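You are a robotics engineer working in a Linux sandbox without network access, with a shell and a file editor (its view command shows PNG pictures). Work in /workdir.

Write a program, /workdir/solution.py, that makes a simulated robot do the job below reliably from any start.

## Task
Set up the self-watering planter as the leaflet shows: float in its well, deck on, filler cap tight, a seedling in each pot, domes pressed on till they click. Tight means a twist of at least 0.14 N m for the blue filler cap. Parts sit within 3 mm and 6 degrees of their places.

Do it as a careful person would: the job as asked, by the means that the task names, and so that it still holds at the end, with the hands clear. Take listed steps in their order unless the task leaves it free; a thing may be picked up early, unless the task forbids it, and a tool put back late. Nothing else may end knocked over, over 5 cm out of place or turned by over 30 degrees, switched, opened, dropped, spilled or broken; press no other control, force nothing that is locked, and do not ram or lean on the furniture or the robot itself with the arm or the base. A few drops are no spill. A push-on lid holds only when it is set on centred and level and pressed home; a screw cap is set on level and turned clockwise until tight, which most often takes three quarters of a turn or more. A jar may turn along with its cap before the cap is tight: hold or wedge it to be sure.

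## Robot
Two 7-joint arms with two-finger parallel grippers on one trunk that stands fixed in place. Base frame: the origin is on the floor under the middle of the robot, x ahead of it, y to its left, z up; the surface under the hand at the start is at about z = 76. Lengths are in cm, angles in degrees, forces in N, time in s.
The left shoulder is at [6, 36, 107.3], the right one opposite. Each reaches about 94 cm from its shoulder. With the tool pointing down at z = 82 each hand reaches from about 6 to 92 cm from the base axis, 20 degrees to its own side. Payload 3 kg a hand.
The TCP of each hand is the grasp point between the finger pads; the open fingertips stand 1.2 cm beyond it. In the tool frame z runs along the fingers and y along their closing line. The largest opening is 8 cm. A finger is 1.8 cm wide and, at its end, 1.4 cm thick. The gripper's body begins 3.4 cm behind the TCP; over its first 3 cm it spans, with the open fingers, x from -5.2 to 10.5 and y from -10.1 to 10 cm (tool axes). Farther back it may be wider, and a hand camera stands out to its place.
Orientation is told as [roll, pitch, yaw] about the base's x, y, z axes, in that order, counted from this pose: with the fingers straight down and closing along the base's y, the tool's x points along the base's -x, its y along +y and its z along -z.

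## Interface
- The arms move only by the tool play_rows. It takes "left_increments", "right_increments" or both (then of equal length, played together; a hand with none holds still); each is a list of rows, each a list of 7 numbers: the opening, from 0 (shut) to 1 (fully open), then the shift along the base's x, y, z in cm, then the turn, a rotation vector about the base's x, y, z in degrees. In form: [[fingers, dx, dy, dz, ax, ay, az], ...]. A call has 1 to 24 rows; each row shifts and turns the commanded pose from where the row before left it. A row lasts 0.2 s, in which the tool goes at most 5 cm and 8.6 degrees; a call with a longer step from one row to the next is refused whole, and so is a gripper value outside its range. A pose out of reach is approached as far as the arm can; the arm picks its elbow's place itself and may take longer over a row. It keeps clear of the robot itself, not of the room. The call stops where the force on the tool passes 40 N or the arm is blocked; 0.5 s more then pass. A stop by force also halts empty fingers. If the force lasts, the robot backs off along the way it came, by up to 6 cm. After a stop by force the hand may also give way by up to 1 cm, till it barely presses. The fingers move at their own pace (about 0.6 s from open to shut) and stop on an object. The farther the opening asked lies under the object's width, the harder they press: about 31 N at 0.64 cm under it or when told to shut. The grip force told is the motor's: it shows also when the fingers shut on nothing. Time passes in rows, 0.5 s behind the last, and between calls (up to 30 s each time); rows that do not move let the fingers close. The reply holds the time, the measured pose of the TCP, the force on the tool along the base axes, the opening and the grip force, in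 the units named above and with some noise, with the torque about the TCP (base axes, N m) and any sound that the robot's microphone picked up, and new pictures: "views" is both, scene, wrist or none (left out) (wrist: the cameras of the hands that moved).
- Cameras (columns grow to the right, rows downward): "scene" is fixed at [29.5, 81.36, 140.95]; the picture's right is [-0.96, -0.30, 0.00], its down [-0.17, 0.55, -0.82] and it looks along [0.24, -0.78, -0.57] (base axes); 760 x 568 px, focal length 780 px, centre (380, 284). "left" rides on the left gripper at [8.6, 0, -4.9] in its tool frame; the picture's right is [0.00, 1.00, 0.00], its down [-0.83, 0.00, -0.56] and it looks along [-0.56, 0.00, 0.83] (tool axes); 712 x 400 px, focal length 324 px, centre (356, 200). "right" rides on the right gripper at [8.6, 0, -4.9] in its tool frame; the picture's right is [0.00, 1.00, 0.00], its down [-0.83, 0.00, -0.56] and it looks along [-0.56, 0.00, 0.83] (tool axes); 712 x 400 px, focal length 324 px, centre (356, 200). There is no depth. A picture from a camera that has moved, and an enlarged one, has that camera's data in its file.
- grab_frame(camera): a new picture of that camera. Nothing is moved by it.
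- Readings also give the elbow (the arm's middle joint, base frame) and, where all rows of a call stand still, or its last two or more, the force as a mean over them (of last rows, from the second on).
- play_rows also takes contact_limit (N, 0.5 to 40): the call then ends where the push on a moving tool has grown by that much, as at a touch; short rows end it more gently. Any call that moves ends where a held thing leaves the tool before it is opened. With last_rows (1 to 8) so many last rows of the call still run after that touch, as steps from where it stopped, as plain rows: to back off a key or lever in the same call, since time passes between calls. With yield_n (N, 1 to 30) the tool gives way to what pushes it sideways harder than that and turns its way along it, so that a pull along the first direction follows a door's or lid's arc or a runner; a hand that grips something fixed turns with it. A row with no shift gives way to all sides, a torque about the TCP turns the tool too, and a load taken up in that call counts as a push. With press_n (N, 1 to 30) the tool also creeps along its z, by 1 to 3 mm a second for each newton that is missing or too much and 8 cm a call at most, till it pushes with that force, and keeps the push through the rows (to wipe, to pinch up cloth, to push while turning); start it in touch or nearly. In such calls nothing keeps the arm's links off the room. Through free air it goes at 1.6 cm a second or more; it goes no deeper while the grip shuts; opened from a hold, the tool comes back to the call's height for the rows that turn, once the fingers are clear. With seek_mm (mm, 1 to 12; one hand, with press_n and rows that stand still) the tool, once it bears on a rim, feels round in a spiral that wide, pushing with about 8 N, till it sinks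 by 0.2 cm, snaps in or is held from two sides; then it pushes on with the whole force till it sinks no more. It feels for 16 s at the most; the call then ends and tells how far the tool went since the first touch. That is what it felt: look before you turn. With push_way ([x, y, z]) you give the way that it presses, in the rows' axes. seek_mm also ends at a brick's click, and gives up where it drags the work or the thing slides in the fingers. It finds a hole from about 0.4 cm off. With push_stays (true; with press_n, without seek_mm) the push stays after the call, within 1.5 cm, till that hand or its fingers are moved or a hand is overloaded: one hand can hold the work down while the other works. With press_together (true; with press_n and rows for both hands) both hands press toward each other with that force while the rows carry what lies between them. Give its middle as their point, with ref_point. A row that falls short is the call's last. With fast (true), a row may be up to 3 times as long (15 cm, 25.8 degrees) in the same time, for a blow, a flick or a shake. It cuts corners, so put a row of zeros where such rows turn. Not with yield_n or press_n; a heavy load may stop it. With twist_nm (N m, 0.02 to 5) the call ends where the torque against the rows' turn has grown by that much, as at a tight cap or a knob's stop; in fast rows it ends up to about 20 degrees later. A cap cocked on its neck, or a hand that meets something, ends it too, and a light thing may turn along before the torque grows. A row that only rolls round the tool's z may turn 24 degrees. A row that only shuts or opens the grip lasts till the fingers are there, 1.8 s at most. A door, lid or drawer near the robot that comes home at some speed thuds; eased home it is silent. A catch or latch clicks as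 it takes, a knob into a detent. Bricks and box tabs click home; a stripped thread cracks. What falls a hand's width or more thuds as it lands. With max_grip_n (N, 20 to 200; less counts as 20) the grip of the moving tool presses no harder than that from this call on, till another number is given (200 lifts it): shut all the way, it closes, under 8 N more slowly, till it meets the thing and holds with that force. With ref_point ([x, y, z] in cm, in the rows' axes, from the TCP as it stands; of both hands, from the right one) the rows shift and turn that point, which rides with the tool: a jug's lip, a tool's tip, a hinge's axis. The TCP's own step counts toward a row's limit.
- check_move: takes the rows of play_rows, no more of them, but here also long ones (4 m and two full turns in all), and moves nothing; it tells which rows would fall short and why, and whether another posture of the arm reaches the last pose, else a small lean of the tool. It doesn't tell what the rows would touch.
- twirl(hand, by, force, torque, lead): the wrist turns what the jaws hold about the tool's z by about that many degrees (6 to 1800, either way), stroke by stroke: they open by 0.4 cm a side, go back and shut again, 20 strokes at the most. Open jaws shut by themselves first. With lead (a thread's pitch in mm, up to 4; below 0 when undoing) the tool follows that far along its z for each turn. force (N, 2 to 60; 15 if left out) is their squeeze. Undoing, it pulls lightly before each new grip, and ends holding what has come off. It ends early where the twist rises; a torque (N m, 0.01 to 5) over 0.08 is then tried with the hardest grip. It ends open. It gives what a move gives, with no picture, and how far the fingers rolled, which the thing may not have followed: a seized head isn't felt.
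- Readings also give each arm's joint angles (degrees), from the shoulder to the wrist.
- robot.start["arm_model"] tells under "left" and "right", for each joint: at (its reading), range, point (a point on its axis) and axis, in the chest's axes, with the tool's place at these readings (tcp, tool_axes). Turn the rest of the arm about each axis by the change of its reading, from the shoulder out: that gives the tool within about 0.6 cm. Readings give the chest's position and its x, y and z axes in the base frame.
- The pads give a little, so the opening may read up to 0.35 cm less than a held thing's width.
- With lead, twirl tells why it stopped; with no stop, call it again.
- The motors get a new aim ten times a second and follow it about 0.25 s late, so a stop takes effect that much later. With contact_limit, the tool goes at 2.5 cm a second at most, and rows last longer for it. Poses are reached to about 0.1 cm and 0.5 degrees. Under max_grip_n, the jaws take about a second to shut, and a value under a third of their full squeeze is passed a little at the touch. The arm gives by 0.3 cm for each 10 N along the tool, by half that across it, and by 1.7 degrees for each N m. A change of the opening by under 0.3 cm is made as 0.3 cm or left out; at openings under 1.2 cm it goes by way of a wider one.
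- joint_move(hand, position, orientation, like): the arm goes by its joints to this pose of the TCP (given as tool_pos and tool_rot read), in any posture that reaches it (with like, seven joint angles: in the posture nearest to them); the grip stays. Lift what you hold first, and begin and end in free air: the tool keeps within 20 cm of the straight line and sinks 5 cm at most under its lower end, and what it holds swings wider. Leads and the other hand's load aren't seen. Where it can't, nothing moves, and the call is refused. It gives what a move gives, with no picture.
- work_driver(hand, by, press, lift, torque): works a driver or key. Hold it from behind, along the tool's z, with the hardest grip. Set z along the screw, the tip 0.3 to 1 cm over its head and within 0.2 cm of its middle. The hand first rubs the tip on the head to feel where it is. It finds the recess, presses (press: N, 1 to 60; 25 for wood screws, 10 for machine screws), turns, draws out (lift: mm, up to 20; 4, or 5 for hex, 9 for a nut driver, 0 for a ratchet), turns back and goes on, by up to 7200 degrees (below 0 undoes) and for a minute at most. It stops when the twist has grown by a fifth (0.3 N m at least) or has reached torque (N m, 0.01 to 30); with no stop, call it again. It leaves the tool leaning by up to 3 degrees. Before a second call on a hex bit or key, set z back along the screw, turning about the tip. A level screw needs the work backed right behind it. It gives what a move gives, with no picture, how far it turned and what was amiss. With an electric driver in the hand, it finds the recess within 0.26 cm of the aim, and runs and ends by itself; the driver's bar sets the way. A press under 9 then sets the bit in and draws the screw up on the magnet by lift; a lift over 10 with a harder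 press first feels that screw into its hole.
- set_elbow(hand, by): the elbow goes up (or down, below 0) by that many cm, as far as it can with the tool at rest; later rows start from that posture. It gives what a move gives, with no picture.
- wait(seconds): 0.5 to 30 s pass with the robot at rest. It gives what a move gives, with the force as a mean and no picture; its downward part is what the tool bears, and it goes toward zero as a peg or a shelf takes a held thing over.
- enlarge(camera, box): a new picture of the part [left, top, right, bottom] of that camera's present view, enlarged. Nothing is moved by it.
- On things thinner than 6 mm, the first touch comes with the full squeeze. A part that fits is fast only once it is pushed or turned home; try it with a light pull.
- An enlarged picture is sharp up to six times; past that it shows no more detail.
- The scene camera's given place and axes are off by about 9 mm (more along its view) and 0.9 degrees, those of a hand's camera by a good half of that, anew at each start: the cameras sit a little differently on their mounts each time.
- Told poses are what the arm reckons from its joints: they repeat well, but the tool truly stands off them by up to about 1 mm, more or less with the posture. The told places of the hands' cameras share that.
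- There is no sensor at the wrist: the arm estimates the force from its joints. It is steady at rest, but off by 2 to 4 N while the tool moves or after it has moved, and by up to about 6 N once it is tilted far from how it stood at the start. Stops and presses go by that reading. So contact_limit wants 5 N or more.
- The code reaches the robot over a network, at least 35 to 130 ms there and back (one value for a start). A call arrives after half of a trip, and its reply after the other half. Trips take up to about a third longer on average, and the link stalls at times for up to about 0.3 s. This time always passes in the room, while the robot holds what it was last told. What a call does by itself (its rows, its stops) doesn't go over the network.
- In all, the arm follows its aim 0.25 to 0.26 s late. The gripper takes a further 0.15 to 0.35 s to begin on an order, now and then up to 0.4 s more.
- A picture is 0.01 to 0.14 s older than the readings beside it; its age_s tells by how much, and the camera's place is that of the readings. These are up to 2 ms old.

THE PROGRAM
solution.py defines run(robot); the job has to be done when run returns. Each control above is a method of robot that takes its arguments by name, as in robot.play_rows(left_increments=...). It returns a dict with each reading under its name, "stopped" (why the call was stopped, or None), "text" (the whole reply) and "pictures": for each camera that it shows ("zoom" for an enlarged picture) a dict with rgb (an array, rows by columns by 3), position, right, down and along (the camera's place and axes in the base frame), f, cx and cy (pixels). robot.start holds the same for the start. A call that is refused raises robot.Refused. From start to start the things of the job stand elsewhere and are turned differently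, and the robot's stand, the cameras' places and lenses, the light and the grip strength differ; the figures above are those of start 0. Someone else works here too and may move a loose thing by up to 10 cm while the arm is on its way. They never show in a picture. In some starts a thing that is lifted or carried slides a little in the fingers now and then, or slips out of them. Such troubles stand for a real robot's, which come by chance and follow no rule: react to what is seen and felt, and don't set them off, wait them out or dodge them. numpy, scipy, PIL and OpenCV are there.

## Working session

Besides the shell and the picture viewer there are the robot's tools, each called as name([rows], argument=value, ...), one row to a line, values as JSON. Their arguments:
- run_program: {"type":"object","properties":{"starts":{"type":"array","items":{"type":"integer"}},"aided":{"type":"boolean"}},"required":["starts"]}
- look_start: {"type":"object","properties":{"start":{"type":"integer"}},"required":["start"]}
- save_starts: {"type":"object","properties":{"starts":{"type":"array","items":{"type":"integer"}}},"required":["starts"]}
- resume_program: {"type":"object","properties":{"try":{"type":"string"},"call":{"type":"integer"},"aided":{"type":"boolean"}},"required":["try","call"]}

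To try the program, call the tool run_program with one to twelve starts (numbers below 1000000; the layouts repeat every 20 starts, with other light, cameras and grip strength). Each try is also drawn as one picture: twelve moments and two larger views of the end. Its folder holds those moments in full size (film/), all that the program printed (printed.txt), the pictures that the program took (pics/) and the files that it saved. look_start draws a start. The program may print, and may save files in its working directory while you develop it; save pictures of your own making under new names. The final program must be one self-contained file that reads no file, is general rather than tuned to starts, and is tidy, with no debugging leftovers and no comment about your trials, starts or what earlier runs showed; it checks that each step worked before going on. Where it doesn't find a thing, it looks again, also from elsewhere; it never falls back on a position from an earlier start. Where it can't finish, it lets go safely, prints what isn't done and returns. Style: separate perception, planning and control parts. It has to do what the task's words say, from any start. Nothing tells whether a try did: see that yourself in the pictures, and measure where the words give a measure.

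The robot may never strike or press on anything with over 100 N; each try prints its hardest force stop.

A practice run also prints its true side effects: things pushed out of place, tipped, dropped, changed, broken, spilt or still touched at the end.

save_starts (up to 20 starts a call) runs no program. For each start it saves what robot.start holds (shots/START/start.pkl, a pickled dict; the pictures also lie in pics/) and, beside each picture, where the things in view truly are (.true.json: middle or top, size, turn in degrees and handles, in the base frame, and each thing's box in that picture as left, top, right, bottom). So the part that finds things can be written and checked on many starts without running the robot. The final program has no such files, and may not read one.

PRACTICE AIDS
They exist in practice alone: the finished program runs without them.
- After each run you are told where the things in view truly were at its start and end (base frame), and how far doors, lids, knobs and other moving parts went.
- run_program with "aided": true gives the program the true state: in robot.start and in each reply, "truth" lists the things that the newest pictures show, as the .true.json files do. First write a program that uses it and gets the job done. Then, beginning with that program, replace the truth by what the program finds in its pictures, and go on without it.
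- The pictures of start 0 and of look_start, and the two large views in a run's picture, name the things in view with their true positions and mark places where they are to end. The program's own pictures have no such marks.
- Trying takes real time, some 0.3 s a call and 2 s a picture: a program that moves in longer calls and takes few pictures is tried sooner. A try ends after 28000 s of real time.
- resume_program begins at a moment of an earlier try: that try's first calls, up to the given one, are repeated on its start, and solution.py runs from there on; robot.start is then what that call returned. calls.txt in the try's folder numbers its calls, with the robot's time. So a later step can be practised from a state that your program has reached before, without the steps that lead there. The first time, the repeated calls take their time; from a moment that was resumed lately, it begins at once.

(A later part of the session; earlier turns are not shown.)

run_program(starts=[182,183,186,187,188,189,190,192])

```text
start 182: the program ran to its end; ended at 932 s after 544 calls; force stops 0; side effects: none; picture: runs/046_start182/film.png
truly, at the start (base frame, cm): white planter trough middle [66.3, 0.0, 80.0], turned -90.0 degrees; cork float middle [72.1, -26.2, 79.9], turned 17.0 degrees; green planter deck middle [77.3, 0.0, 79.3], turned -90.0 degrees; small clay pot middle [58.4, 29.3, 78.0], turned -90.0 degrees; basil seedling plug middle [63.3, 21.3, 80.4], turned -100.0 degrees; small clay pot middle [69.0, 32.7, 78.0], turned -34.0 degrees; basil seedling plug middle [71.8, 17.7, 80.4], turned 101.0 degrees; small clay pot middle [78.7, 26.2, 79.1], turned -90.0 degrees; basil seedling plug middle [78.7, 19.0, 80.4], turned -90.0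 degrees; clear dome middle [61.9, -24.2, 79.4], turned 2.0 degrees; clear dome middle [84.2, -19.2, 78.3], turned -140.0 degrees; clear dome middle [87.2, -7.7, 78.3], turned 97.0 degrees; blue filler cap middle [69.1, -17.0, 77.8], turned 162.0 degrees; coffee pot middle [72.0, -41.3, 80.5], turned 90.0 degrees; planter leaflet middle [91.4, 20.6, 89.3], turned -90.0 degrees; soda stand head middle [98.0, -8.0, 114.5], slid to 0.0 (shut 0.0, open 15.0)
truly, at the end (base frame, cm): white planter trough middle [66.3, 0.0, 80.0], turned -90.0 degrees; green planter deck middle [66.3, -0.1, 83.4], turned -90.0 degrees; small clay pot middle [66.3, -4.1, 81.9], turned 50.0 degrees; basil seedling plug middle [66.2, -4.0, 83.6], turned -86.0 degrees; small clay pot middle [66.2, 2.3, 81.9], turned 167.0 degrees; basil seedling plug middle [66.2, 2.3, 83.6], turned 86.0 degrees; small clay pot middle [66.4, 8.7, 81.9], turned -90.0 degrees; basil seedling plug middle [66.3, 8.7, 83.6], turned -90.0 degrees; clear dome middle [66.4, 8.7, 86.3], turned 17.0 degrees; clear dome middle [66.2, 2.3, 86.3], turned -96.0 degrees; clear dome middle [66.3, -4.1, 86.3], turned -157.0 degrees; blue filler cap middle [66.3, -10.5, 84.1], turned -119.0 degrees; lighter trigger middle [66.6, 65.5, 78.8], slid to -0.0 (shut 0.0, open 0.3)
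truly, parts that move: soda stand head slides from 0 (shut) to 150 (open) mm: 0 at the start, 0 to 0 on the way, 0 at the end; soda siphon stand gas button slides from 0 (shut) to 6 (open) mm: -0 at the start, -0 to -0 on the way, -0 at the end; lighter trigger slides from 0 (shut) to 3 (open) mm: -0 at the start, -0 to -0 on the way, -0 at the end; coffee mill crank turns from 0 (shut) to 360 (open) degrees: 0 at the start, 0 to 0 on the way, 0 at the end
544 The planter is set up.
calls 544 pictures 124 sim 932 real 1362 cpu 120

start 183: the program ran to its end; ended at 816 s after 490 calls; force stops 0; side effects: none; picture: runs/046_start183/film.png
truly, at the start (base frame, cm): white planter trough middle [56.1, -10.3, 80.0], turned -90.0 degrees; cork float middle [74.8, -14.1, 78.8], turned 162.0 degrees; green planter deck middle [67.1, -10.2, 79.3], turned -90.0 degrees; small clay pot middle [53.2, 18.3, 79.1], turned -19.0 degrees; basil seedling plug middle [54.0, 8.7, 80.4], turned -90.0 degrees; small clay pot middle [61.1, 16.0, 79.1], turned -90.0 degrees; basil seedling plug middle [61.2, 8.8, 80.4], turned -90.0 degrees; small clay pot middle [68.3, 16.0, 79.1], turned -90.0 degrees; basil seedling plug middle [68.4, 8.8, 80.4], turned -90.0 degrees; clear dome middle [56.1, -32.5, 79.4], turned -23.0 degrees; clear dome middle [64.6, -31.8, 79.4], turned -121.0 degrees; clear dome middle [73.9, -33.8, 78.9], turned -160.0 degrees; blue filler cap middle [73.8, -22.3, 76.7], turned 101.0 degrees; planter leaflet middle [81.4, 10.6, 89.3], turned -90.0 degrees; potting work board middle [61.3, -10.2, 77.1], turned -90.0 degrees; soda stand head middle [88.0, -18.0, 114.5], slid to 0.0 (shut 0.0, open 15.0)
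truly, at the end (base frame, cm): white planter trough middle [56.2, -10.3, 80.0], turned -90.0 degrees; green planter deck middle [56.2, -10.3, 83.4], turned -90.0 degrees; small clay pot middle [56.2, -1.6, 81.9], turned -4.0 degrees; basil seedling plug middle [56.1, -14.3, 83.6], turned -90.0 degrees; small clay pot middle [56.2, -7.9, 81.9], turned -90.0 degrees; basil seedling plug middle [56.2, -8.0, 83.6], turned -75.0 degrees; small clay pot middle [56.2, -14.4, 81.9], turned -75.0 degrees; basil seedling plug middle [56.1, -1.6, 83.6], turned -90.0 degrees; clear dome middle [56.2, -1.6, 86.3], turned -52.0 degrees; clear dome middle [56.2, -7.9, 86.3], turned -80.0 degrees; clear dome middle [56.2, -14.4, 86.3], turned -101.0 degrees; blue filler cap middle [56.2, -20.7, 84.1], turned 102.0 degrees; lighter trigger middle [56.5, 55.6, 78.8], slid to -0.0 (shut 0.0, open 0.3); candle lighter middle [56.3, 54.1, 77.2], turned -100.0 degrees; coffee pot middle [62.0, -51.3, 80.5], turned 90.0 degrees; candle snuffer middle [62.7, 51.3, 78.2], turned -92.0 degrees
truly, parts that move: soda stand head slides from 0 (shut) to 150 (open) mm: 0 at the start, 0 to 0 on the way, 0 at the end; lighter trigger slides from 0 (shut) to 3 (open) mm: -0 at the start, -0 to -0 on the way, -0 at the end; coffee mill crank turns from 0 (shut) to 360 (open) degrees: 0 at the start, 0 to 0 on the way, 0 at the end
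490 The planter is set up.
calls 490 pictures 114 sim 816 real 1304 cpu 124

start 186: the program ran to its end; ended at 930 s after 527 calls; force stops 0; side effects: none; picture: runs/046_start186/film.png
truly, at the start (base frame, cm): white planter trough middle [49.1, -5.2, 80.0], turned 93.0 degrees; cork float middle [68.9, -19.3, 78.8], turned 64.0 degrees; green planter deck middle [62.3, -5.0, 79.3], turned -90.0 degrees; small clay pot middle [49.3, 21.2, 79.1], turned -90.0 degrees; basil seedling plug middle [41.0, 13.5, 77.6], turned -91.0 degrees; small clay pot middle [56.5, 21.2, 79.1], turned -90.0 degrees; basil seedling plug middle [56.5, 14.0, 80.4], turned -90.0 degrees; small clay pot middle [63.7, 21.2, 79.1], turned -90.0 degrees; basil seedling plug middle [63.7, 14.0, 80.4], turned -90.0 degrees; clear dome middle [51.1, -28.7, 79.4], turned 20.0 degrees; clear dome middle [59.4, -24.9, 79.4], turned 92.0 degrees; clear dome middle [67.2, -33.8, 79.0], turned -176.0 degrees; blue filler cap middle [68.8, -26.4, 76.7], turned 106.0 degrees; planter leaflet middle [76.4, 15.6, 89.3], turned -90.0 degrees; soda stand head middle [83.0, -13.0, 114.5], slid to 0.0 (shut 0.0, open 15.0); soda siphon stand gas button middle [83.0, -13.0, 117.0], slid to -0.0 (shut 0.0, open 0.6)
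truly, at the end (base frame, cm): white planter trough middle [49.2, -5.1, 80.0], turned 93.0 degrees; green planter deck middle [49.2, -5.1, 83.4], turned 93.0 degrees; small clay pot middle [49.7, -13.9, 81.9], turned -89.0 degrees; basil seedling plug middle [48.9, -1.2, 83.6], turned -80.0 degrees; small clay pot middle [49.4, -7.4, 81.9], turned -89.0 degrees; basil seedling plug middle [49.6, -13.9, 83.6], turned -90.0 degrees; small clay pot middle [49.0, -1.1, 81.9], turned -45.0 degrees; basil seedling plug middle [49.3, -7.5, 83.6], turned -90.0 degrees; clear dome middle [49.7, -13.9, 86.3], turned -25.0 degrees; clear dome middle [49.4, -7.4, 86.3], turned 122.0 degrees; clear dome middle [49.0, -1.1, 86.3], turned 74.0 degrees; blue filler cap middle [48.6, 5.3, 84.1], turned 119.0 degrees; coffee pot middle [57.0, -46.3, 80.5], turned 90.0 degrees; music box lid middle [56.8, -83.0, 84.0], turned to -0.0 degrees (shut 0.0, open 100.0)
truly, parts that move: soda stand head slides from 0 (shut) to 150 (open) mm: 0 at the start, 0 to 0 on the way, 0 at the end; soda siphon stand gas button slides from 0 (shut) to 6 (open) mm: -0 at the start, -0 to -0 on the way, -0 at the end; music box lid turns from 0 (shut) to 100 (open) degrees: -0 at the start, -0 to -0 on the way, -0 at the end; coffee mill crank turns from 0 (shut) to 360 (open) degrees: 0 at the start, 0 to 0 on the way, 0 at the end; lighter trigger slides from 0 (shut) to 3 (open) mm: -0 at the start, -0 to -0 on the way, -0 at the end
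527 The planter is set up.
calls 527 pictures 119 sim 930 real 1374 cpu 141

start 187: the program ran to its end; ended at 866 s after 528 calls; force stops 0; side effects: none; picture: runs/046_start187/film.png
truly, at the start (base frame, cm): white planter trough middle [51.3, 10.0, 80.0], turned -90.0 degrees; cork float middle [53.8, -9.8, 79.9], turned 79.0 degrees; green planter deck middle [62.3, 10.0, 79.3], turned -90.0 degrees; small clay pot middle [46.7, 37.8, 79.1], turned 87.0 degrees; basil seedling plug middle [49.3, 29.0, 80.4], turned -90.0 degrees; small clay pot middle [56.5, 36.2, 79.1], turned -90.0 degrees; basil seedling plug middle [56.5, 29.0, 80.4], turned -90.0 degrees; small clay pot middle [63.7, 36.2, 79.1], turned -90.0 degrees; basil seedling plug middle [63.7, 29.0, 80.4], turned -90.0 degrees; clear dome middle [47.2, -21.8, 78.9], turned 78.0 degrees; clear dome middle [61.0, -14.5, 79.4], turned -62.0 degrees; clear dome middle [69.8, -17.4, 78.3], turned 169.0 degrees; blue filler cap middle [68.6, -7.1, 76.7], turned 160.0 degrees; soda stand head middle [83.0, 2.0, 114.5], slid to 0.0 (shut 0.0, open 15.0); soda bottle middle [82.0, -11.0, 85.7], turned 90.0 degrees; coffee pot middle [57.0, -31.3, 80.5], turned 90.0 degrees
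truly, at the end (base frame, cm): white planter trough middle [51.3, 10.0, 80.0], turned -90.0 degrees; green planter deck middle [51.3, 10.0, 83.4], turned -90.0 degrees; small clay pot middle [51.3, 18.8, 81.9], turned 103.0 degrees; basil seedling plug middle [51.2, 6.0, 83.6], turned -90.0 degrees; small clay pot middle [51.2, 12.4, 81.9], turned -88.0 degrees; basil seedling plug middle [51.3, 12.5, 83.6], turned -104.0 degrees; small clay pot middle [51.2, 6.0, 81.9], turned -135.0 degrees; basil seedling plug middle [51.2, 18.9, 83.6], turned -90.0 degrees; clear dome middle [51.2, 12.4, 86.3], turned 78.0 degrees; clear dome middle [51.3, 18.8, 86.3], turned -17.0 degrees; clear dome middle [51.2, 6.0, 86.3], turned -102.0 degrees; blue filler cap middle [51.3, -0.4, 84.1], turned 160.0 degrees; music box lid middle [56.8, -68.0, 84.0], turned to -0.0 degrees (shut 0.0, open 100.0); music box middle [57.0, -68.0, 79.7], turned -90.0 degrees; music box crank middle [58.0, -70.7, 80.0], turned to 0.0 degrees (shut 0.0, open 360.0); candle snuffer middle [57.7, 71.3, 78.2], turned -92.0 degrees
truly, parts that move: soda stand head slides from 0 (shut) to 150 (open) mm: 0 at the start, 0 to 0 on the way, 0 at the end; lighter trigger slides from 0 (shut) to 3 (open) mm: -0 at the start, -0 to -0 on the way, -0 at the end; coffee mill crank turns from 0 (shut) to 360 (open) degrees: 0 at the start, 0 to 0 on the way, 0 at the end; soda siphon stand gas button slides from 0 (shut) to 6 (open) mm: -0 at the start, -0 to -0 on the way, -0 at the end; music box lid turns from 0 (shut) to 100 (open) degrees: -0 at the start, -0 to -0 on the way, -0 at the end; music box crank turns from 0 (shut) to 360 (open) degrees: 0 at the start, 0 to 0 on the way, 0 at the end
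281 To put pot 3 in: the pot slipped out of the fingers.
528 The planter is set up.
calls 528 pictures 124 sim 866 real 1344 cpu 137

start 188: the program ran to its end; ended at 840 s after 530 calls; force stops 0; side effects: none; picture: runs/046_start188/film.png
truly, at the start (base frame, cm): white planter trough middle [61.3, 10.0, 80.0], turned -90.0 degrees; cork float middle [81.1, -8.5, 78.8], turned 33.0 degrees; green planter deck middle [72.3, 10.0, 79.3], turned -90.0 degrees; small clay pot middle [54.8, 40.7, 78.0], turned 60.0 degrees; basil seedling plug middle [58.6, 26.7, 80.4], turned 96.0 degrees; small clay pot middle [63.0, 37.8, 79.1], turned 115.0 degrees; basil seedling plug middle [66.5, 29.0, 80.4], turned -90.0 degrees; small clay pot middle [73.7, 36.2, 79.1], turned -90.0 degrees; basil seedling plug middle [73.7, 29.0, 80.4], turned -90.0 degrees; clear dome middle [59.3, -16.2, 79.4], turned -90.0 degrees; clear dome middle [66.5, -16.2, 79.4], turned -90.0 degrees; clear dome middle [81.4, -14.9, 78.3], turned -58.0 degrees; blue filler cap middle [68.9, -6.5, 77.8], turned 54.0 degrees; potting work board middle [66.5, 10.0, 77.1], turned -90.0 degrees; soda stand head middle [93.0, 2.0, 114.5], slid to 0.0 (shut 0.0, open 15.0); coffee pot middle [67.0, -31.3, 80.5], turned 90.0 degrees
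truly, at the end (base frame, cm): white planter trough middle [61.4, 10.0, 80.0], turned -90.0 degrees; green planter deck middle [61.5, 10.1, 83.4], turned -90.0 degrees; small clay pot middle [61.5, 18.8, 81.9], turned 60.0 degrees; basil seedling plug middle [61.5, 6.1, 83.6], turned 111.0 degrees; small clay pot middle [61.5, 12.5, 81.9], turned 130.0 degrees; basil seedling plug middle [61.4, 12.5, 83.6], turned -105.0 degrees; small clay pot middle [61.5, 6.1, 81.9], turned -45.0 degrees; basil seedling plug middle [61.4, 18.8, 83.6], turned -90.0 degrees; clear dome middle [61.5, 18.8, 86.3], turned -61.0 degrees; clear dome middle [61.5, 12.5, 86.3], turned -123.0 degrees; clear dome middle [61.5, 6.1, 86.3], turned -13.0 degrees; blue filler cap middle [61.5, -0.3, 84.1], turned 114.0 degrees; music box lid middle [66.8, -68.0, 84.0], turned to -0.0 degrees (shut 0.0, open 100.0)
truly, parts that move: soda stand head slides from 0 (shut) to 150 (open) mm: 0 at the start, 0 to 0 on the way, 0 at the end; lighter trigger slides from 0 (shut) to 3 (open) mm: -0 at the start, -0 to -0 on the way, -0 at the end; music box lid turns from 0 (shut) to 100 (open) degrees: -0 at the start, -0 to -0 on the way, -0 at the end; coffee mill crank turns from 0 (shut) to 360 (open) degrees: 0 at the start, 0 to 0 on the way, 0 at the end; soda siphon stand gas button slides from 0 (shut) to 6 (open) mm: -0 at the start, -0 to -0 on the way, -0 at the end
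197 To screw the filler cap tight: a dome is no longer where it was seen.
530 The planter is set up.
calls 530 pictures 122 sim 840 real 1326 cpu 124

start 189: the program ran to its end; ended at 804 s after 509 calls; force stops 0; side effects: none; picture: runs/046_start189/film.png
truly, at the start (base frame, cm): white planter trough middle [49.9, -4.4, 79.9], turned -140.0 degrees; cork float middle [77.9, -13.4, 78.8], turned 48.0 degrees; green planter deck middle [67.3, 0.0, 79.3], turned -90.0 degrees; small clay pot middle [54.3, 26.2, 79.1], turned -90.0 degrees; basil seedling plug middle [55.4, 20.0, 80.4], turned -40.0 degrees; small clay pot middle [61.2, 29.2, 79.1], turned 31.0 degrees; basil seedling plug middle [63.0, 20.2, 80.4], turned -6.0 degrees; small clay pot middle [68.7, 26.2, 79.1], turned -90.0 degrees; basil seedling plug middle [68.7, 19.0, 80.4], turned -90.0 degrees; clear dome middle [52.6, -26.5, 79.4], turned -15.0 degrees; clear dome middle [76.8, -23.1, 78.3], turned -27.0 degrees; clear dome middle [66.5, -24.2, 79.4], turned -95.0 degrees; blue filler cap middle [57.0, -18.8, 77.8], turned -90.0 degrees; potting work board middle [61.5, 0.0, 77.1], turned -90.0 degrees; coffee pot middle [62.0, -41.3, 80.5], turned 90.0 degrees; soda stand head middle [88.0, -8.0, 114.5], slid to 0.0 (shut 0.0, open 15.0)
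truly, at the end (base frame, cm): white planter trough middle [55.2, -1.5, 80.0], turned -90.0 degrees; green planter deck middle [55.2, -1.5, 83.4], turned -90.0 degrees; small clay pot middle [55.1, 7.3, 81.9], turned -56.0 degrees; basil seedling plug middle [55.1, -5.4, 83.6], turned -41.0 degrees; small clay pot middle [55.2, 0.9, 81.9], turned 15.0 degrees; basil seedling plug middle [55.1, 7.3, 83.6], turned -6.0 degrees; small clay pot middle [55.2, -5.5, 81.9], turned -135.0 degrees; basil seedling plug middle [55.2, 0.8, 83.6], turned -89.0 degrees; clear dome middle [55.2, 0.9, 86.3], turned -15.0 degrees; clear dome middle [55.2, -5.5, 86.3], turned 18.0 degrees; clear dome middle [55.1, 7.3, 86.3], turned -110.0 degrees; blue filler cap middle [55.2, -11.9, 84.1], turned -28.0 degrees; candle lighter middle [56.3, 64.1, 77.2], turned -100.0 degrees; coffee pot middle [62.0, -41.3, 80.5], turned 90.0 degrees; candle snuffer middle [62.7, 61.3, 78.2], turned -92.0 degrees; music box lid middle [61.8, -78.0, 84.0], turned to -0.0 degrees (shut 0.0, open 100.0)
truly, parts that move: soda stand head slides from 0 (shut) to 150 (open) mm: 0 at the start, 0 to 0 on the way, 0 at the end; music box lid turns from 0 (shut) to 100 (open) degrees: -0 at the start, -0 to -0 on the way, -0 at the end; soda siphon stand gas button slides from 0 (shut) to 6 (open) mm: -0 at the start, -0 to -0 on the way, -0 at the end; coffee mill crank turns from 0 (shut) to 360 (open) degrees: 0 at the start, 0 to 0 on the way, 0 at the end; lighter trigger slides from 0 (shut) to 3 (open) mm: -0 at the start, -0 to -0 on the way, -0 at the end
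509 The planter is set up.
calls 509 pictures 121 sim 804 real 1296 cpu 124

start 190: the program ran to its end; ended at 827 s after 514 calls; force stops 0; side effects: none; picture: runs/046_start190/film.png
truly, at the start (base frame, cm): white planter trough middle [66.3, -10.0, 80.0], turned -90.0 degrees; cork float middle [74.1, -39.5, 79.9], turned 2.0 degrees; green planter deck middle [77.3, -10.0, 79.3], turned -90.0 degrees; small clay pot middle [62.7, 18.4, 79.1], turned -127.0 degrees; basil seedling plug middle [62.8, 11.8, 80.4], turned -93.0 degrees; small clay pot middle [71.5, 16.2, 79.1], turned -90.0 degrees; basil seedling plug middle [73.4, 8.5, 80.4], turned -50.0 degrees; small clay pot middle [77.7, 19.1, 79.1], turned 12.0 degrees; basil seedling plug middle [78.7, 9.0, 80.4], turned -90.0 degrees; clear dome middle [65.3, -34.7, 79.4], turned 92.0 degrees; clear dome middle [86.9, -25.2, 78.3], turned -81.0 degrees; clear dome middle [74.2, -32.9, 79.4], turned 159.0 degrees; blue filler cap middle [67.0, -28.8, 77.8], turned -90.0 degrees; coffee pot middle [72.0, -51.3, 80.5], turned 90.0 degrees
truly, at the end (base frame, cm): white planter trough middle [66.4, -10.1, 80.0], turned -91.0 degrees; green planter deck middle [66.4, -10.1, 83.4], turned -91.0 degrees; small clay pot middle [66.4, -7.7, 81.9], turned -112.0 degrees; basil seedling plug middle [66.4, -7.7, 83.6], turned -78.0 degrees; small clay pot middle [66.5, -1.2, 81.9], turned -76.0 degrees; basil seedling plug middle [66.3, -14.2, 83.6], turned -50.0 degrees; small clay pot middle [66.3, -14.2, 81.9], turned -46.0 degrees; basil seedling plug middle [66.5, -1.3, 83.6], turned -90.0 degrees; clear dome middle [66.4, -7.7, 86.3], turned 62.0 degrees; clear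 dome middle [66.3, -14.2, 86.3], turned -36.0 degrees; clear dome middle [66.5, -1.2, 86.3], turned -140.0 degrees; blue filler cap middle [66.2, -20.5, 84.1], turned -179.0 degrees; lighter trigger middle [66.5, 55.6, 78.8], slid to -0.0 (shut 0.0, open 0.3); candle lighter middle [66.3, 54.1, 77.2], turned -100.0 degrees
truly, parts that move: lighter trigger slides from 0 (shut) to 3 (open) mm: -0 at the start, -0 to -0 on the way, -0 at the end; soda stand head slides from 0 (shut) to 150 (open) mm: 0 at the start, 0 to 0 on the way, 0 at the end; soda siphon stand gas button slides from 0 (shut) to 6 (open) mm: -0 at the start, -0 to -0 on the way, -0 at the end; coffee mill crank turns from 0 (shut) to 360 (open) degrees: 0 at the start, 0 to 0 on the way, 0 at the end
375 To press dome 1 on: the dome is no longer as it was seen.
514 The planter is set up.
calls 514 pictures 123 sim 827 real 1272 cpu 123

start 192: the program ran to its end; ended at 894 s after 567 calls; force stops 0; side effects: none; picture: runs/046_start192/film.png
truly, at the start (base frame, cm): white planter trough middle [63.1, 4.9, 80.0], turned -107.0 degrees; cork float middle [79.9, -27.0, 78.8], turned 103.0 degrees; green planter deck middle [77.3, 5.0, 79.3], turned -90.0 degrees; small clay pot middle [62.5, 32.5, 79.1], turned -124.0 degrees; basil seedling plug middle [64.3, 24.0, 80.4], turned -90.0 degrees; small clay pot middle [74.1, 38.9, 78.0], turned -18.0 degrees; basil seedling plug middle [71.5, 24.0, 80.4], turned -90.0 degrees; small clay pot middle [78.7, 31.2, 79.1], turned -90.0 degrees; basil seedling plug middle [76.9, 21.8, 80.4], turned -3.0 degrees; clear dome middle [61.8, -16.9, 79.4], turned -47.0 degrees; clear dome middle [87.7, -24.0, 78.3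], turned 133.0 degrees; clear dome middle [84.9, -14.5, 78.3], turned -29.0 degrees; blue filler cap middle [70.6, -13.5, 77.8], turned 55.0 degrees; potting work board middle [71.5, 5.0, 77.1], turned -90.0 degrees; planter leaflet middle [91.4, 25.6, 89.3], turned -90.0 degrees
truly, at the end (base frame, cm): white planter trough middle [65.2, 4.7, 80.0], turned -93.0 degrees; green planter deck middle [65.2, 4.7, 83.4], turned -93.0 degrees; small clay pot middle [65.7, 13.5, 81.9], turned -109.0 degrees; basil seedling plug middle [64.9, 0.5, 83.6], turned -89.0 degrees; small clay pot middle [64.9, 0.6, 81.9], turned 98.0 degrees; basil seedling plug middle [65.3, 6.9, 83.6], turned -108.0 degrees; small clay pot middle [65.3, 7.0, 81.9], turned -60.0 degrees; basil seedling plug middle [65.7, 13.6, 83.6], turned -4.0 degrees; clear dome middle [65.7, 13.5, 86.3], turned -61.0 degrees; clear dome middle [64.9, 0.6, 86.3], turned -169.0 degrees; clear dome middle [65.3, 7.0, 86.3], turned 16.0 degrees; blue filler cap middle [64.6, -5.7, 84.1], turned 40.0 degrees
truly, parts that move: soda siphon stand gas button slides from 0 (shut) to 6 (open) mm: -0 at the start, -0 to -0 on the way, -0 at the end; soda stand head slides from 0 (shut) to 150 (open) mm: 0 at the start, 0 to 0 on the way, 0 at the end; coffee mill crank turns from 0 (shut) to 360 (open) degrees: 0 at the start, 0 to 0 on the way, 0 at the end
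188 To screw the filler cap tight: the filler cap is no longer as it was seen.
567 The planter is set up.
calls 567 pictures 134 sim 894 real 1337 cpu 121
```

```bash
cd /workdir && cat > dev/tally.sh <<'E'
#!/bin/bash
for r in runs/$1_*; do [ -f $r/trace.txt ] && echo "$(basename $r) snaps=$(grep -c 'heard.*snap' $r/trace.txt) torque=$(grep -c 'torque asked' $r/trace.txt) rolled=$(grep -o 'fingers rolled: -\?[0-9.]*' $r/trace.txt | awk '{s+=$3} END{print s}') thud=$(grep -c thud $r/trace.txt) narrow=$(grep -c narrow $r/trace.txt) maxcost=$(grep -o 'cost [0-9.]*' $r/trace.txt | sort -k2 -n | tail -1 | cut -d' ' -f2) leant=$(grep -c leant $r/trace.txt)"; done
E
chmod +x dev/tally.sh; dev/tally.sh 045; dev/tally.sh 046; grep -h twirl runs/046_start182/trace.txt | cut -c1-500; rm -rf runs/0[0-3]*/pics; du -sh runs
```

```text
045_start160 snaps=3 torque=1 rolled=683 thud=0 narrow=0 maxcost=9.1 leant=0
045_start161 snaps=3 torque=1 rolled=673 thud=0 narrow=0 maxcost=11.6 leant=0
045_start164 snaps=3 torque=1 rolled=722 thud=0 narrow=0 maxcost=12.7 leant=0
045_start165 snaps=3 torque=1 rolled=678 thud=0 narrow=0 maxcost=9.5 leant=0
046_start182 snaps=3 torque=1 rolled=693 thud=0 narrow=0 maxcost=21.8 leant=0
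046_start183 snaps=3 torque=1 rolled=683 thud=0 narrow=0 maxcost=5.8 leant=0
046_start186 snaps=3 torque=1 rolled=678 thud=0 narrow=1 maxcost=35.4 leant=0
046_start187 snaps=3 torque=1 rolled=721 thud=1 narrow=0 maxcost=6.8 leant=0
046_start188 snaps=3 torque=1 rolled=678 thud=0 narrow=0 maxcost=7.4 leant=0
046_start189 snaps=3 torque=1 rolled=676 thud=0 narrow=0 maxcost=9.1 leant=0
046_start190 snaps=3 torque=1 rolled=676 thud=0 narrow=0 maxcost=5.8 leant=0
046_start192 snaps=3 torque=1 rolled=678 thud=0 narrow=0 maxcost=11.0 leant=0
  340 204    twirl {'hand': 'right', 'by': 360, 'force': 25, 'torque': 0.25, 'lead': 3} fingers rolled: 360.0 / strokes: 4 [66.28, -10.45, 85.29] [0.4, -2.6, -0.4]
  380 205    twirl {'hand': 'right', 'by': 360, 'force': 25, 'torque': 0.25, 'lead': 3} fingers rolled: 333.0 / strokes: 5 / stopped: the twist at the wrist rose to the torque asked for [66.3, -10.4, 85.19] [-0.5, -3.0, -1.0]
9.7G	runs
```

run_program(starts=[191,193,194,195,196,197,198,199])

```text
start 191: the program ran to its end; ended at 856 s after 511 calls; force stops 0; side effects: none; picture: runs/047_start191/film.png
truly, at the start (base frame, cm): white planter trough middle [61.3, -5.0, 80.0], turned -90.0 degrees; cork float middle [75.0, -24.3, 79.9], turned -110.0 degrees; green planter deck middle [72.3, -5.0, 79.3], turned -90.0 degrees; small clay pot middle [58.0, 23.2, 79.1], turned 127.0 degrees; basil seedling plug middle [51.3, 13.7, 77.6], turned -110.0 degrees; small clay pot middle [66.8, 23.8, 79.1], turned 64.0 degrees; basil seedling plug middle [63.2, 12.8, 80.4], turned 64.0 degrees; small clay pot middle [73.7, 21.2, 79.1], turned -90.0 degrees; basil seedling plug middle [73.7, 14.0, 80.4], turned -90.0 degrees; clear dome middle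 [57.7, -35.7, 79.0], turned -93.0 degrees; clear dome middle [64.9, -25.2, 79.4], turned 88.0 degrees; clear dome middle [80.9, -28.6, 78.3], turned -67.0 degrees; blue filler cap middle [82.0, -22.2, 76.7], turned -84.0 degrees; coffee pot middle [67.0, -46.3, 80.5], turned 90.0 degrees; potting work board middle [66.5, -5.0, 77.1], turned -90.0 degrees; planter leaflet middle [86.4, 15.6, 89.3], turned -90.0 degrees
truly, at the end (base frame, cm): white planter trough middle [61.4, -5.0, 80.0], turned -90.0 degrees; green planter deck middle [61.3, -5.0, 83.4], turned -90.0 degrees; small clay pot middle [61.4, 3.8, 81.9], turned 126.0 degrees; basil seedling plug middle [61.3, -8.9, 83.6], turned -48.0 degrees; small clay pot middle [61.4, -2.5, 81.9], turned 64.0 degrees; basil seedling plug middle [61.4, 3.7, 83.6], turned 32.0 degrees; small clay pot middle [61.3, -8.9, 81.9], turned -106.0 degrees; basil seedling plug middle [61.4, -2.5, 83.6], turned -74.0 degrees; clear dome middle [61.4, -2.5, 86.3], turned -123.0 degrees; clear dome middle [61.4, 3.8, 86.3], turned 89.0 degrees; clear dome middle [61.3, -8.9, 86.3], turned -15.0 degrees; blue filler cap middle [61.3, -15.4, 84.1], turned -130.0 degrees; lighter trigger middle [61.6, 60.5, 78.8], slid to -0.0 (shut 0.0, open 0.3); candle lighter middle [61.3, 59.1, 77.2], turned -100.0 degrees; coffee pot middle [67.0, -46.3, 80.5], turned 90.0 degrees; candle snuffer middle [67.7, 56.3, 78.2], turned -92.0 degrees
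truly, parts that move: lighter trigger slides from 0 (shut) to 3 (open) mm: -0 at the start, -0 to -0 on the way, -0 at the end; soda stand head slides from 0 (shut) to 150 (open) mm: 0 at the start, 0 to 0 on the way, 0 at the end; coffee mill crank turns from 0 (shut) to 360 (open) degrees: 0 at the start, 0 to 0 on the way, 0 at the end; soda siphon stand gas button slides from 0 (shut) to 6 (open) mm: -0 at the start, -0 to -0 on the way, -0 at the end
511 The planter is set up.
calls 511 pictures 119 sim 856 real 1363 cpu 126

start 193: the program ran to its end; ended at 1312 s after 655 calls; force stops 0; side effects: none; picture: runs/047_start193/film.png
truly, at the start (base frame, cm): white planter trough middle [53.6, -12.0, 80.0], turned -93.0 degrees; cork float middle [78.6, -34.3, 78.8], turned -114.0 degrees; green planter deck middle [67.3, -10.0, 79.3], turned -90.0 degrees; small clay pot middle [47.3, 16.0, 78.0], turned 89.0 degrees; basil seedling plug middle [46.5, 3.9, 77.6], turned -80.0 degrees; small clay pot middle [62.1, 19.3, 79.1], turned 71.0 degrees; basil seedling plug middle [62.1, 10.4, 80.4], turned 46.0 degrees; small clay pot middle [68.7, 16.2, 79.1], turned -90.0 degrees; basil seedling plug middle [68.7, 9.0, 80.4], turned -90.0 degrees; clear dome middle [51.6, -37.3, 79.4], turned -145.0 degrees; clear dome middle [77.1, -39.9, 78.3], turned 11.0 degrees; clear dome middle [65.0, -36.9, 79.4], turned 172.0 degrees; blue filler cap middle [74.1, -22.0, 76.7], turned 97.0 degrees; coffee pot middle [62.0, -51.3, 80.5], turned 90.0 degrees; planter leaflet middle [81.4, 10.6, 89.3], turned -90.0 degrees; potting work board middle [61.5, -10.0, 77.1], turned -90.0 degrees
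truly, at the end (base frame, cm): white planter trough middle [55.9, -12.0, 80.0], turned -93.0 degrees; green planter deck middle [55.9, -11.9, 83.4], turned -94.0 degrees; small clay pot middle [55.7, -16.0, 81.9], turned -98.0 degrees; basil seedling plug middle [55.8, -16.1, 83.6], turned -103.0 degrees; small clay pot middle [56.5, -3.1, 81.9], turned -20.0 degrees; basil seedling plug middle [56.6, -3.0, 83.6], turned -16.0 degrees; small clay pot middle [56.0, -9.5, 81.9], turned -91.0 degrees; basil seedling plug middle [56.0, -9.4, 83.6], turned -1.0 degrees; clear dome middle [56.5, -3.1, 86.3], turned -147.0 degrees; clear dome middle [55.7, -16.0, 86.3], turned 41.0 degrees; clear dome middle [56.0, -9.5, 86.3], turned 8.0 degrees; blue filler cap middle [55.2, -22.3, 84.1], turned 98.0 degrees; coffee pot middle [62.0, -51.3, 80.5], turned 90.0 degrees
truly, parts that move: lighter trigger slides from 0 (shut) to 3 (open) mm: -0 at the start, -0 to -0 on the way, -0 at the end; soda stand head slides from 0 (shut) to 150 (open) mm: 0 at the start, 0 to 0 on the way, 0 at the end; soda siphon stand gas button slides from 0 (shut) to 6 (open) mm: -0 at the start, -0 to -0 on the way, -0 at the end; coffee mill crank turns from 0 (shut) to 360 (open) degrees: 0 at the start, 0 to 0 on the way, 0 at the end
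297 To put pot 1 in: the pot does not sit as it should.
460 To put seedling 1 in: the seedling does not sit as it should.
655 The planter is set up.
calls 655 pictures 145 sim 1312 real 1847 cpu 193

start 194: the program ran to its end; ended at 953 s after 587 calls; force stops 0; side effects: none; picture: runs/047_start194/film.png
truly, at the start (base frame, cm): white planter trough middle [45.4, -5.7, 79.9], turned 119.0 degrees; cork float middle [64.2, -24.4, 79.9], turned 86.0 degrees; green planter deck middle [62.3, -5.0, 79.3], turned -90.0 degrees; small clay pot middle [50.0, 28.7, 78.0], turned -4.0 degrees; basil seedling plug middle [41.0, 15.5, 77.6], turned 90.0 degrees; small clay pot middle [56.5, 21.2, 79.1], turned -90.0 degrees; basil seedling plug middle [51.7, 14.0, 80.4], turned 111.0 degrees; small clay pot middle [63.7, 21.2, 79.1], turned -90.0 degrees; basil seedling plug middle [63.7, 14.0, 80.4], turned -90.0 degrees; clear dome middle [46.6, -26.0, 79.4], turned -33.0 degrees; clear dome middle [56.5, -31.2, 79.4], turned -90.0 degrees; clear dome middle [71.6, -34.8, 78.3], turned -83.0 degrees; blue filler cap middle [56.6, -24.2, 77.8], turned -71.0 degrees; planter leaflet middle [76.4, 15.6, 89.3], turned -90.0 degrees; soda bottle middle [82.0, -26.0, 85.7], turned 90.0 degrees; coffee pot middle [57.0, -46.3, 80.5], turned 90.0 degrees
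truly, at the end (base frame, cm): white planter trough middle [50.7, -5.7, 80.0], turned 95.0 degrees; green planter deck middle [50.7, -5.7, 83.4], turned 95.0 degrees; small clay pot middle [50.4, -1.7, 81.9], turned 84.0 degrees; basil seedling plug middle [50.3, -1.7, 83.6], turned 44.0 degrees; small clay pot middle [51.4, -14.5, 81.9], turned -90.0 degrees; basil seedling plug middle [51.0, -8.2, 83.6], turned 111.0 degrees; small clay pot middle [50.9, -8.2, 81.9], turned -121.0 degrees; basil seedling plug middle [51.3, -14.5, 83.6], turned -91.0 degrees; clear dome middle [51.4, -14.5, 86.3], turned -34.0 degrees; clear dome middle [50.9, -8.2, 86.3], turned -104.0 degrees; clear dome middle [50.4, -1.7, 86.3], turned -83.0 degrees; blue filler cap middle [49.9, 4.7, 84.1], turned -24.0 degrees; coffee pot middle [57.0, -46.3, 80.5], turned 90.0 degrees; candle snuffer middle [57.7, 56.3, 78.2], turned -92.0 degrees; music box lid middle [56.8, -83.0, 84.0], turned to -0.0 degrees (shut 0.0, open 100.0)
truly, parts that move: lighter trigger slides from 0 (shut) to 3 (open) mm: -0 at the start, -0 to -0 on the way, -0 at the end; soda stand head slides from 0 (shut) to 150 (open) mm: 0 at the start, 0 to 0 on the way, 0 at the end; coffee mill crank turns from 0 (shut) to 360 (open) degrees: 0 at the start, 0 to 0 on the way, 0 at the end; music box lid turns from 0 (shut) to 100 (open) degrees: -0 at the start, -0 to -0 on the way, -0 at the end
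416 To put seedling 3 in: the seedling is no longer as it was seen.
587 The planter is set up.
calls 587 pictures 136 sim 953 real 1445 cpu 135

start 195: the program ran to its end; ended at 889 s after 549 calls; force stops 0; side effects: none; picture: runs/047_start195/film.png
truly, at the start (base frame, cm): white planter trough middle [61.3, -10.0, 80.0], turned -90.0 degrees; cork float middle [81.6, -29.2, 78.8], turned 88.0 degrees; green planter deck middle [72.3, -10.0, 79.3], turned -90.0 degrees; small clay pot middle [56.9, 17.2, 79.1], turned 52.0 degrees; basil seedling plug middle [51.4, 5.9, 77.6], turned -89.0 degrees; small clay pot middle [66.5, 16.2, 79.1], turned -90.0 degrees; basil seedling plug middle [66.5, 9.0, 80.4], turned -90.0 degrees; small clay pot middle [73.7, 16.2, 79.1], turned -90.0 degrees; basil seedling plug middle [73.7, 9.0, 80.4], turned -90.0 degrees; clear dome middle [49.4, -30.6, 78.3], turned 16.0 degrees; clear dome middle [64.1, -37.6, 79.4], turned -52.0 degrees; clear dome middle [78.9, -34.5, 78.3], turned -98.0 degrees; blue filler cap middle [80.3, -23.5, 76.7], turned -154.0 degrees; coffee pot middle [67.0, -51.3, 80.5], turned 90.0 degrees; potting work board middle [66.5, -10.0, 77.1], turned -90.0 degrees; planter leaflet middle [86.4, 10.6, 89.3], turned -90.0 degrees
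truly, at the end (base frame, cm): white planter trough middle [61.4, -10.0, 80.0], turned -90.0 degrees; green planter deck middle [61.4, -10.0, 83.4], turned -90.0 degrees; small clay pot middle [61.4, -1.2, 81.9], turned 53.0 degrees; basil seedling plug middle [61.4, -14.0, 83.6], turned -73.0 degrees; small clay pot middle [61.4, -7.7, 81.9], turned -90.0 degrees; basil seedling plug middle [61.3, -7.7, 83.6], turned -104.0 degrees; small clay pot middle [61.4, -14.0, 81.9], turned -78.0 degrees; basil seedling plug middle [61.3, -1.1, 83.6], turned -89.0 degrees; clear dome middle [61.4, -14.0, 86.3], turned 64.0 degrees; clear dome middle [61.4, -7.7, 86.3], turned 54.0 degrees; clear dome middle [61.4, -1.2, 86.3], turned -97.0 degrees; blue filler cap middle [61.4, -20.4, 84.1], turned 160.0 degrees; lighter trigger middle [61.5, 55.6, 78.8], slid to -0.0 (shut 0.0, open 0.3); candle lighter middle [61.3, 54.1, 77.2], turned -100.0 degrees; coffee pot middle [67.0, -51.3, 80.5], turned 90.0 degrees
truly, parts that move: lighter trigger slides from 0 (shut) to 3 (open) mm: -0 at the start, -0 to -0 on the way, -0 at the end; soda siphon stand gas button slides from 0 (shut) to 6 (open) mm: -0 at the start, -0 to -0 on the way, -0 at the end; soda stand head slides from 0 (shut) to 150 (open) mm: 0 at the start, 0 to 0 on the way, 0 at the end; coffee mill crank turns from 0 (shut) to 360 (open) degrees: 0 at the start, 0 to 0 on the way, 0 at the end
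130 To put the deck on: joint_move was refused: it found no way there; nothing moved.
272 To put pot 3 in: the pot lies otherwise than planned for.
549 The planter is set up.
calls 549 pictures 127 sim 889 real 1404 cpu 139

start 196: the program ran to its end; ended at 1066 s after 671 calls; force stops 0; side effects: none; picture: runs/047_start196/film.png
truly, at the start (base frame, cm): white planter trough middle [60.8, 2.8, 79.9], turned -127.0 degrees; cork float middle [83.6, -27.0, 78.8], turned -9.0 degrees; green planter deck middle [77.3, 5.0, 79.3], turned -90.0 degrees; small clay pot middle [65.9, 38.0, 78.0], turned 4.0 degrees; basil seedling plug middle [56.4, 24.0, 77.6], turned -112.0 degrees; small clay pot middle [72.7, 27.8, 79.1], turned -86.0 degrees; basil seedling plug middle [69.6, 21.2, 80.4], turned 0.0 degrees; small clay pot middle [77.1, 38.7, 78.0], turned 1.0 degrees; basil seedling plug middle [78.7, 24.0, 80.4], turned -90.0 degrees; clear dome middle [54.7, -21.5, 78.3], turned 165.0 degrees; clear dome middle [78.1, -17.6, 79.4], turned -115.0 degrees; clear dome middle [86.5, -16.4, 78.3], turned 99.0 degrees; blue filler cap middle [67.0, -13.8, 77.8], turned -90.0 degrees; coffee pot middle [72.0, -36.3, 80.5], turned 90.0 degrees; potting work board middle [71.5, 5.0, 77.1], turned -90.0 degrees; soda stand head middle [98.0, -3.0, 114.5], slid to 0.0 (shut 0.0, open 15.0)
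truly, at the end (base frame, cm): white planter trough middle [66.1, 3.9, 80.0], turned -92.0 degrees; green planter deck middle [66.1, 3.9, 83.4], turned -93.0 degrees; small clay pot middle [66.3, 6.3, 81.9], turned 96.0 degrees; basil seedling plug middle [65.8, 0.0, 83.6], turned 15.0 degrees; small clay pot middle [66.5, 12.6, 81.9], turned -84.0 degrees; basil seedling plug middle [66.3, 6.3, 83.6], turned 14.0 degrees; small clay pot middle [65.9, -0.1, 81.9], turned 147.0 degrees; basil seedling plug middle [66.4, 12.6, 83.6], turned -90.0 degrees; clear dome middle [65.9, -0.1, 86.3], turned 8.0 degrees; clear dome middle [66.5, 12.6, 86.3], turned -131.0 degrees; clear dome middle [66.3, 6.3, 86.3], turned 129.0 degrees; blue filler cap middle [65.6, -6.5, 84.1], turned -119.0 degrees
truly, parts that move: soda stand head slides from 0 (shut) to 150 (open) mm: 0 at the start, 0 to 0 on the way, 0 at the end; coffee mill crank turns from 0 (shut) to 360 (open) degrees: 0 at the start, 0 to 0 on the way, 0 at the end
188 To screw the filler cap tight: the filler cap is no longer as it was seen.
671 The planter is set up.
calls 671 pictures 154 sim 1066 real 1591 cpu 143

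start 197: the program ran to its end; ended at 878 s after 518 calls; force stops 0; side effects: none; picture: runs/047_start197/film.png
truly, at the start (base frame, cm): white planter trough middle [51.3, 0.0, 80.0], turned -90.0 degrees; cork float middle [73.6, -2.7, 78.8], turned 111.0 degrees; green planter deck middle [62.3, 0.0, 79.3], turned -90.0 degrees; small clay pot middle [43.2, 30.7, 78.0], turned 70.0 degrees; basil seedling plug middle [50.5, 19.9, 80.4], turned -96.0 degrees; small clay pot middle [56.8, 28.4, 79.1], turned 33.0 degrees; basil seedling plug middle [56.5, 19.0, 80.4], turned -90.0 degrees; small clay pot middle [63.7, 26.2, 79.1], turned -90.0 degrees; basil seedling plug middle [63.7, 19.0, 80.4], turned -90.0 degrees; clear dome middle [49.3, -26.2, 79.4], turned -90.0 degrees; clear dome middle [66.4, -32.5, 78.3], turned -177.0 degrees; clear dome middle [68.5, -21.2, 78.9], turned -132.0 degrees; blue filler cap middle [59.3, -26.5, 77.8], turned 101.0 degrees; coffee pot middle [57.0, -41.3, 80.5], turned 90.0 degrees; soda bottle middle [82.0, -21.0, 85.7], turned 90.0 degrees; soda stand head middle [83.0, -8.0, 114.5], slid to 0.0 (shut 0.0, open 15.0)
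truly, at the end (base frame, cm): white planter trough middle [51.4, -0.4, 80.0], turned -90.0 degrees; green planter deck middle [51.4, -0.4, 83.4], turned -90.0 degrees; small clay pot middle [51.3, -4.3, 81.9], turned 116.0 degrees; basil seedling plug middle [51.3, 2.1, 83.6], turned -95.0 degrees; small clay pot middle [51.4, 8.4, 81.9], turned 93.0 degrees; basil seedling plug middle [51.5, 8.3, 83.6], turned -90.0 degrees; small clay pot middle [51.3, 2.0, 81.9], turned -121.0 degrees; basil seedling plug middle [51.2, -4.3, 83.6], turned -75.0 degrees; clear dome middle [51.4, 8.4, 86.3], turned -90.0 degrees; clear dome middle [51.3, -4.3, 86.3], turned 168.0 degrees; clear dome middle [51.3, 2.0, 86.3], turned -44.0 degrees; blue filler cap middle [51.4, -10.8, 84.1], turned 88.0 degrees; lighter trigger middle [51.6, 65.5, 78.8], slid to -0.0 (shut 0.0, open 0.3); coffee pot middle [57.0, -41.3, 80.5], turned 90.0 degrees; candle lighter middle [51.3, 64.1, 77.2], turned -100.0 degrees; candle snuffer middle [57.7, 61.3, 78.2], turned -92.0 degrees
truly, parts that move: soda stand head slides from 0 (shut) to 150 (open) mm: 0 at the start, 0 to 0 on the way, 0 at the end; lighter trigger slides from 0 (shut) to 3 (open) mm: -0 at the start, -0 to -0 on the way, -0 at the end; soda siphon stand gas button slides from 0 (shut) to 6 (open) mm: -0 at the start, -0 to -0 on the way, -0 at the end; coffee mill crank turns from 0 (shut) to 360 (open) degrees: 0 at the start, 0 to 0 on the way, 0 at the end
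518 The planter is set up.
calls 518 pictures 119 sim 878 real 1426 cpu 127

start 198: the program ran to its end; ended at 849 s after 517 calls; force stops 0; side effects: none; picture: runs/047_start198/film.png
truly, at the start (base frame, cm): white planter trough middle [66.3, 0.0, 80.0], turned -90.0 degrees; cork float middle [83.2, -31.1, 78.8], turned 111.0 degrees; green planter deck middle [77.3, 0.0, 79.3], turned -90.0 degrees; small clay pot middle [63.8, 29.6, 79.1], turned -168.0 degrees; basil seedling plug middle [56.9, 21.9, 77.6], turned -89.0 degrees; small clay pot middle [72.8, 25.9, 79.1], turned -91.0 degrees; basil seedling plug middle [71.5, 19.0, 80.4], turned -90.0 degrees; small clay pot middle [78.7, 26.2, 79.1], turned -90.0 degrees; basil seedling plug middle [78.7, 19.0, 80.4], turned -90.0 degrees; clear dome middle [65.1, -21.0, 79.4], turned -5.0 degrees; clear dome middle [74.0, -19.7, 79.4], turned 94.0 degrees; clear dome middle [83.3, -23.9, 79.0], turned -148.0 degrees; blue filler cap middle [86.0, -17.8, 76.7], turned 176.0 degrees; coffee pot middle [72.0, -41.3, 80.5], turned 90.0 degrees; potting work board middle [71.5, 0.0, 77.1], turned -90.0 degrees; soda bottle middle [97.0, -21.0, 85.7], turned 90.0 degrees
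truly, at the end (base frame, cm): white planter trough middle [66.5, 0.0, 80.0], turned -90.0 degrees; green planter deck middle [66.4, 0.0, 83.4], turned -90.0 degrees; small clay pot middle [66.3, 8.8, 81.9], turned -169.0 degrees; basil seedling plug middle [66.5, -3.9, 83.6], turned 136.0 degrees; small clay pot middle [66.3, 2.5, 81.9], turned -92.0 degrees; basil seedling plug middle [66.4, 8.7, 83.6], turned -107.0 degrees; small clay pot middle [66.5, -3.9, 81.9], turned -119.0 degrees; basil seedling plug middle [66.2, 2.6, 83.6], turned -92.0 degrees; clear dome middle [66.3, 8.8, 86.3], turned -36.0 degrees; clear dome middle [66.3, 2.5, 86.3], turned 34.0 degrees; clear dome middle [66.5, -3.9, 86.3], turned -74.0 degrees; blue filler cap middle [66.4, -10.4, 84.1], turned -150.0 degrees; lighter trigger middle [66.5, 65.6, 78.8], slid to -0.0 (shut 0.0, open 0.3)
truly, parts that move: lighter trigger slides from 0 (shut) to 3 (open) mm: -0 at the start, -0 to -0 on the way, -0 at the end; soda stand head slides from 0 (shut) to 150 (open) mm: 0 at the start, 0 to 0 on the way, 0 at the end; coffee mill crank turns from 0 (shut) to 360 (open) degrees: 0 at the start, 0 to 0 on the way, 0 at the end
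517 The planter is set up.
calls 517 pictures 119 sim 849 real 1389 cpu 125

start 199: the program ran to its end; ended at 863 s after 534 calls; force stops 0; side effects: none; picture: runs/047_start199/film.png
truly, at the start (base frame, cm): white planter trough middle [64.6, 3.3, 80.0], turned 86.0 degrees; cork float middle [80.2, -10.9, 79.9], turned 28.0 degrees; green planter deck middle [77.3, 10.0, 79.3], turned -90.0 degrees; small clay pot middle [69.8, 22.6, 79.1], turned -104.0 degrees; basil seedling plug middle [63.0, 28.1, 80.4], turned -146.0 degrees; small clay pot middle [71.5, 36.2, 79.1], turned -90.0 degrees; basil seedling plug middle [64.1, 46.1, 77.6], turned 178.0 degrees; small clay pot middle [78.7, 36.2, 79.1], turned -90.0 degrees; basil seedling plug middle [70.3, 29.2, 80.4], turned 45.0 degrees; clear dome middle [64.3, -16.2, 79.4], turned -90.0 degrees; clear dome middle [71.5, -16.2, 79.4], turned -90.0 degrees; clear dome middle [86.9, -12.3, 78.3], turned 175.0 degrees; blue filler cap middle [85.3, -2.9, 76.7], turned 62.0 degrees; coffee pot middle [72.0, -31.3, 80.5], turned 90.0 degrees; potting work board middle [71.5, 10.0, 77.1], turned -90.0 degrees
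truly, at the end (base frame, cm): white planter trough middle [64.7, 3.3, 80.0], turned 86.0 degrees; green planter deck middle [64.7, 3.3, 83.4], turned 86.0 degrees; small clay pot middle [65.0, 7.4, 81.9], turned -73.0 degrees; basil seedling plug middle [64.5, 0.8, 83.6], turned -147.0 degrees; small clay pot middle [64.6, 0.8, 81.9], turned -104.0 degrees; basil seedling plug middle [65.0, 7.5, 83.6], turned -93.0 degrees; small clay pot middle [64.2, -5.5, 81.9], turned -90.0 degrees; basil seedling plug middle [64.1, -5.5, 83.6], turned 45.0 degrees; clear dome middle [64.2, -5.5, 86.3], turned -46.0 degrees; clear dome middle [64.6, 0.8, 86.3], turned -179.0 degrees; clear dome middle [65.0, 7.4, 86.3], turned 98.0 degrees; blue filler cap middle [65.4, 13.7, 84.1], turned 169.0 degrees
truly, parts that move: soda stand head slides from 0 (shut) to 150 (open) mm: 0 at the start, 0 to 0 on the way, 0 at the end; coffee mill crank turns from 0 (shut) to 360 (open) degrees: 0 at the start, 0 to 0 on the way, 0 at the end; lighter trigger slides from 0 (shut) to 3 (open) mm: -0 at the start, -0 to -0 on the way, -0 at the end
168 To screw the filler cap tight: the right arm did not get where it should: it fell short.
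534 The planter is set up.
calls 534 pictures 122 sim 863 real 1363 cpu 123
```

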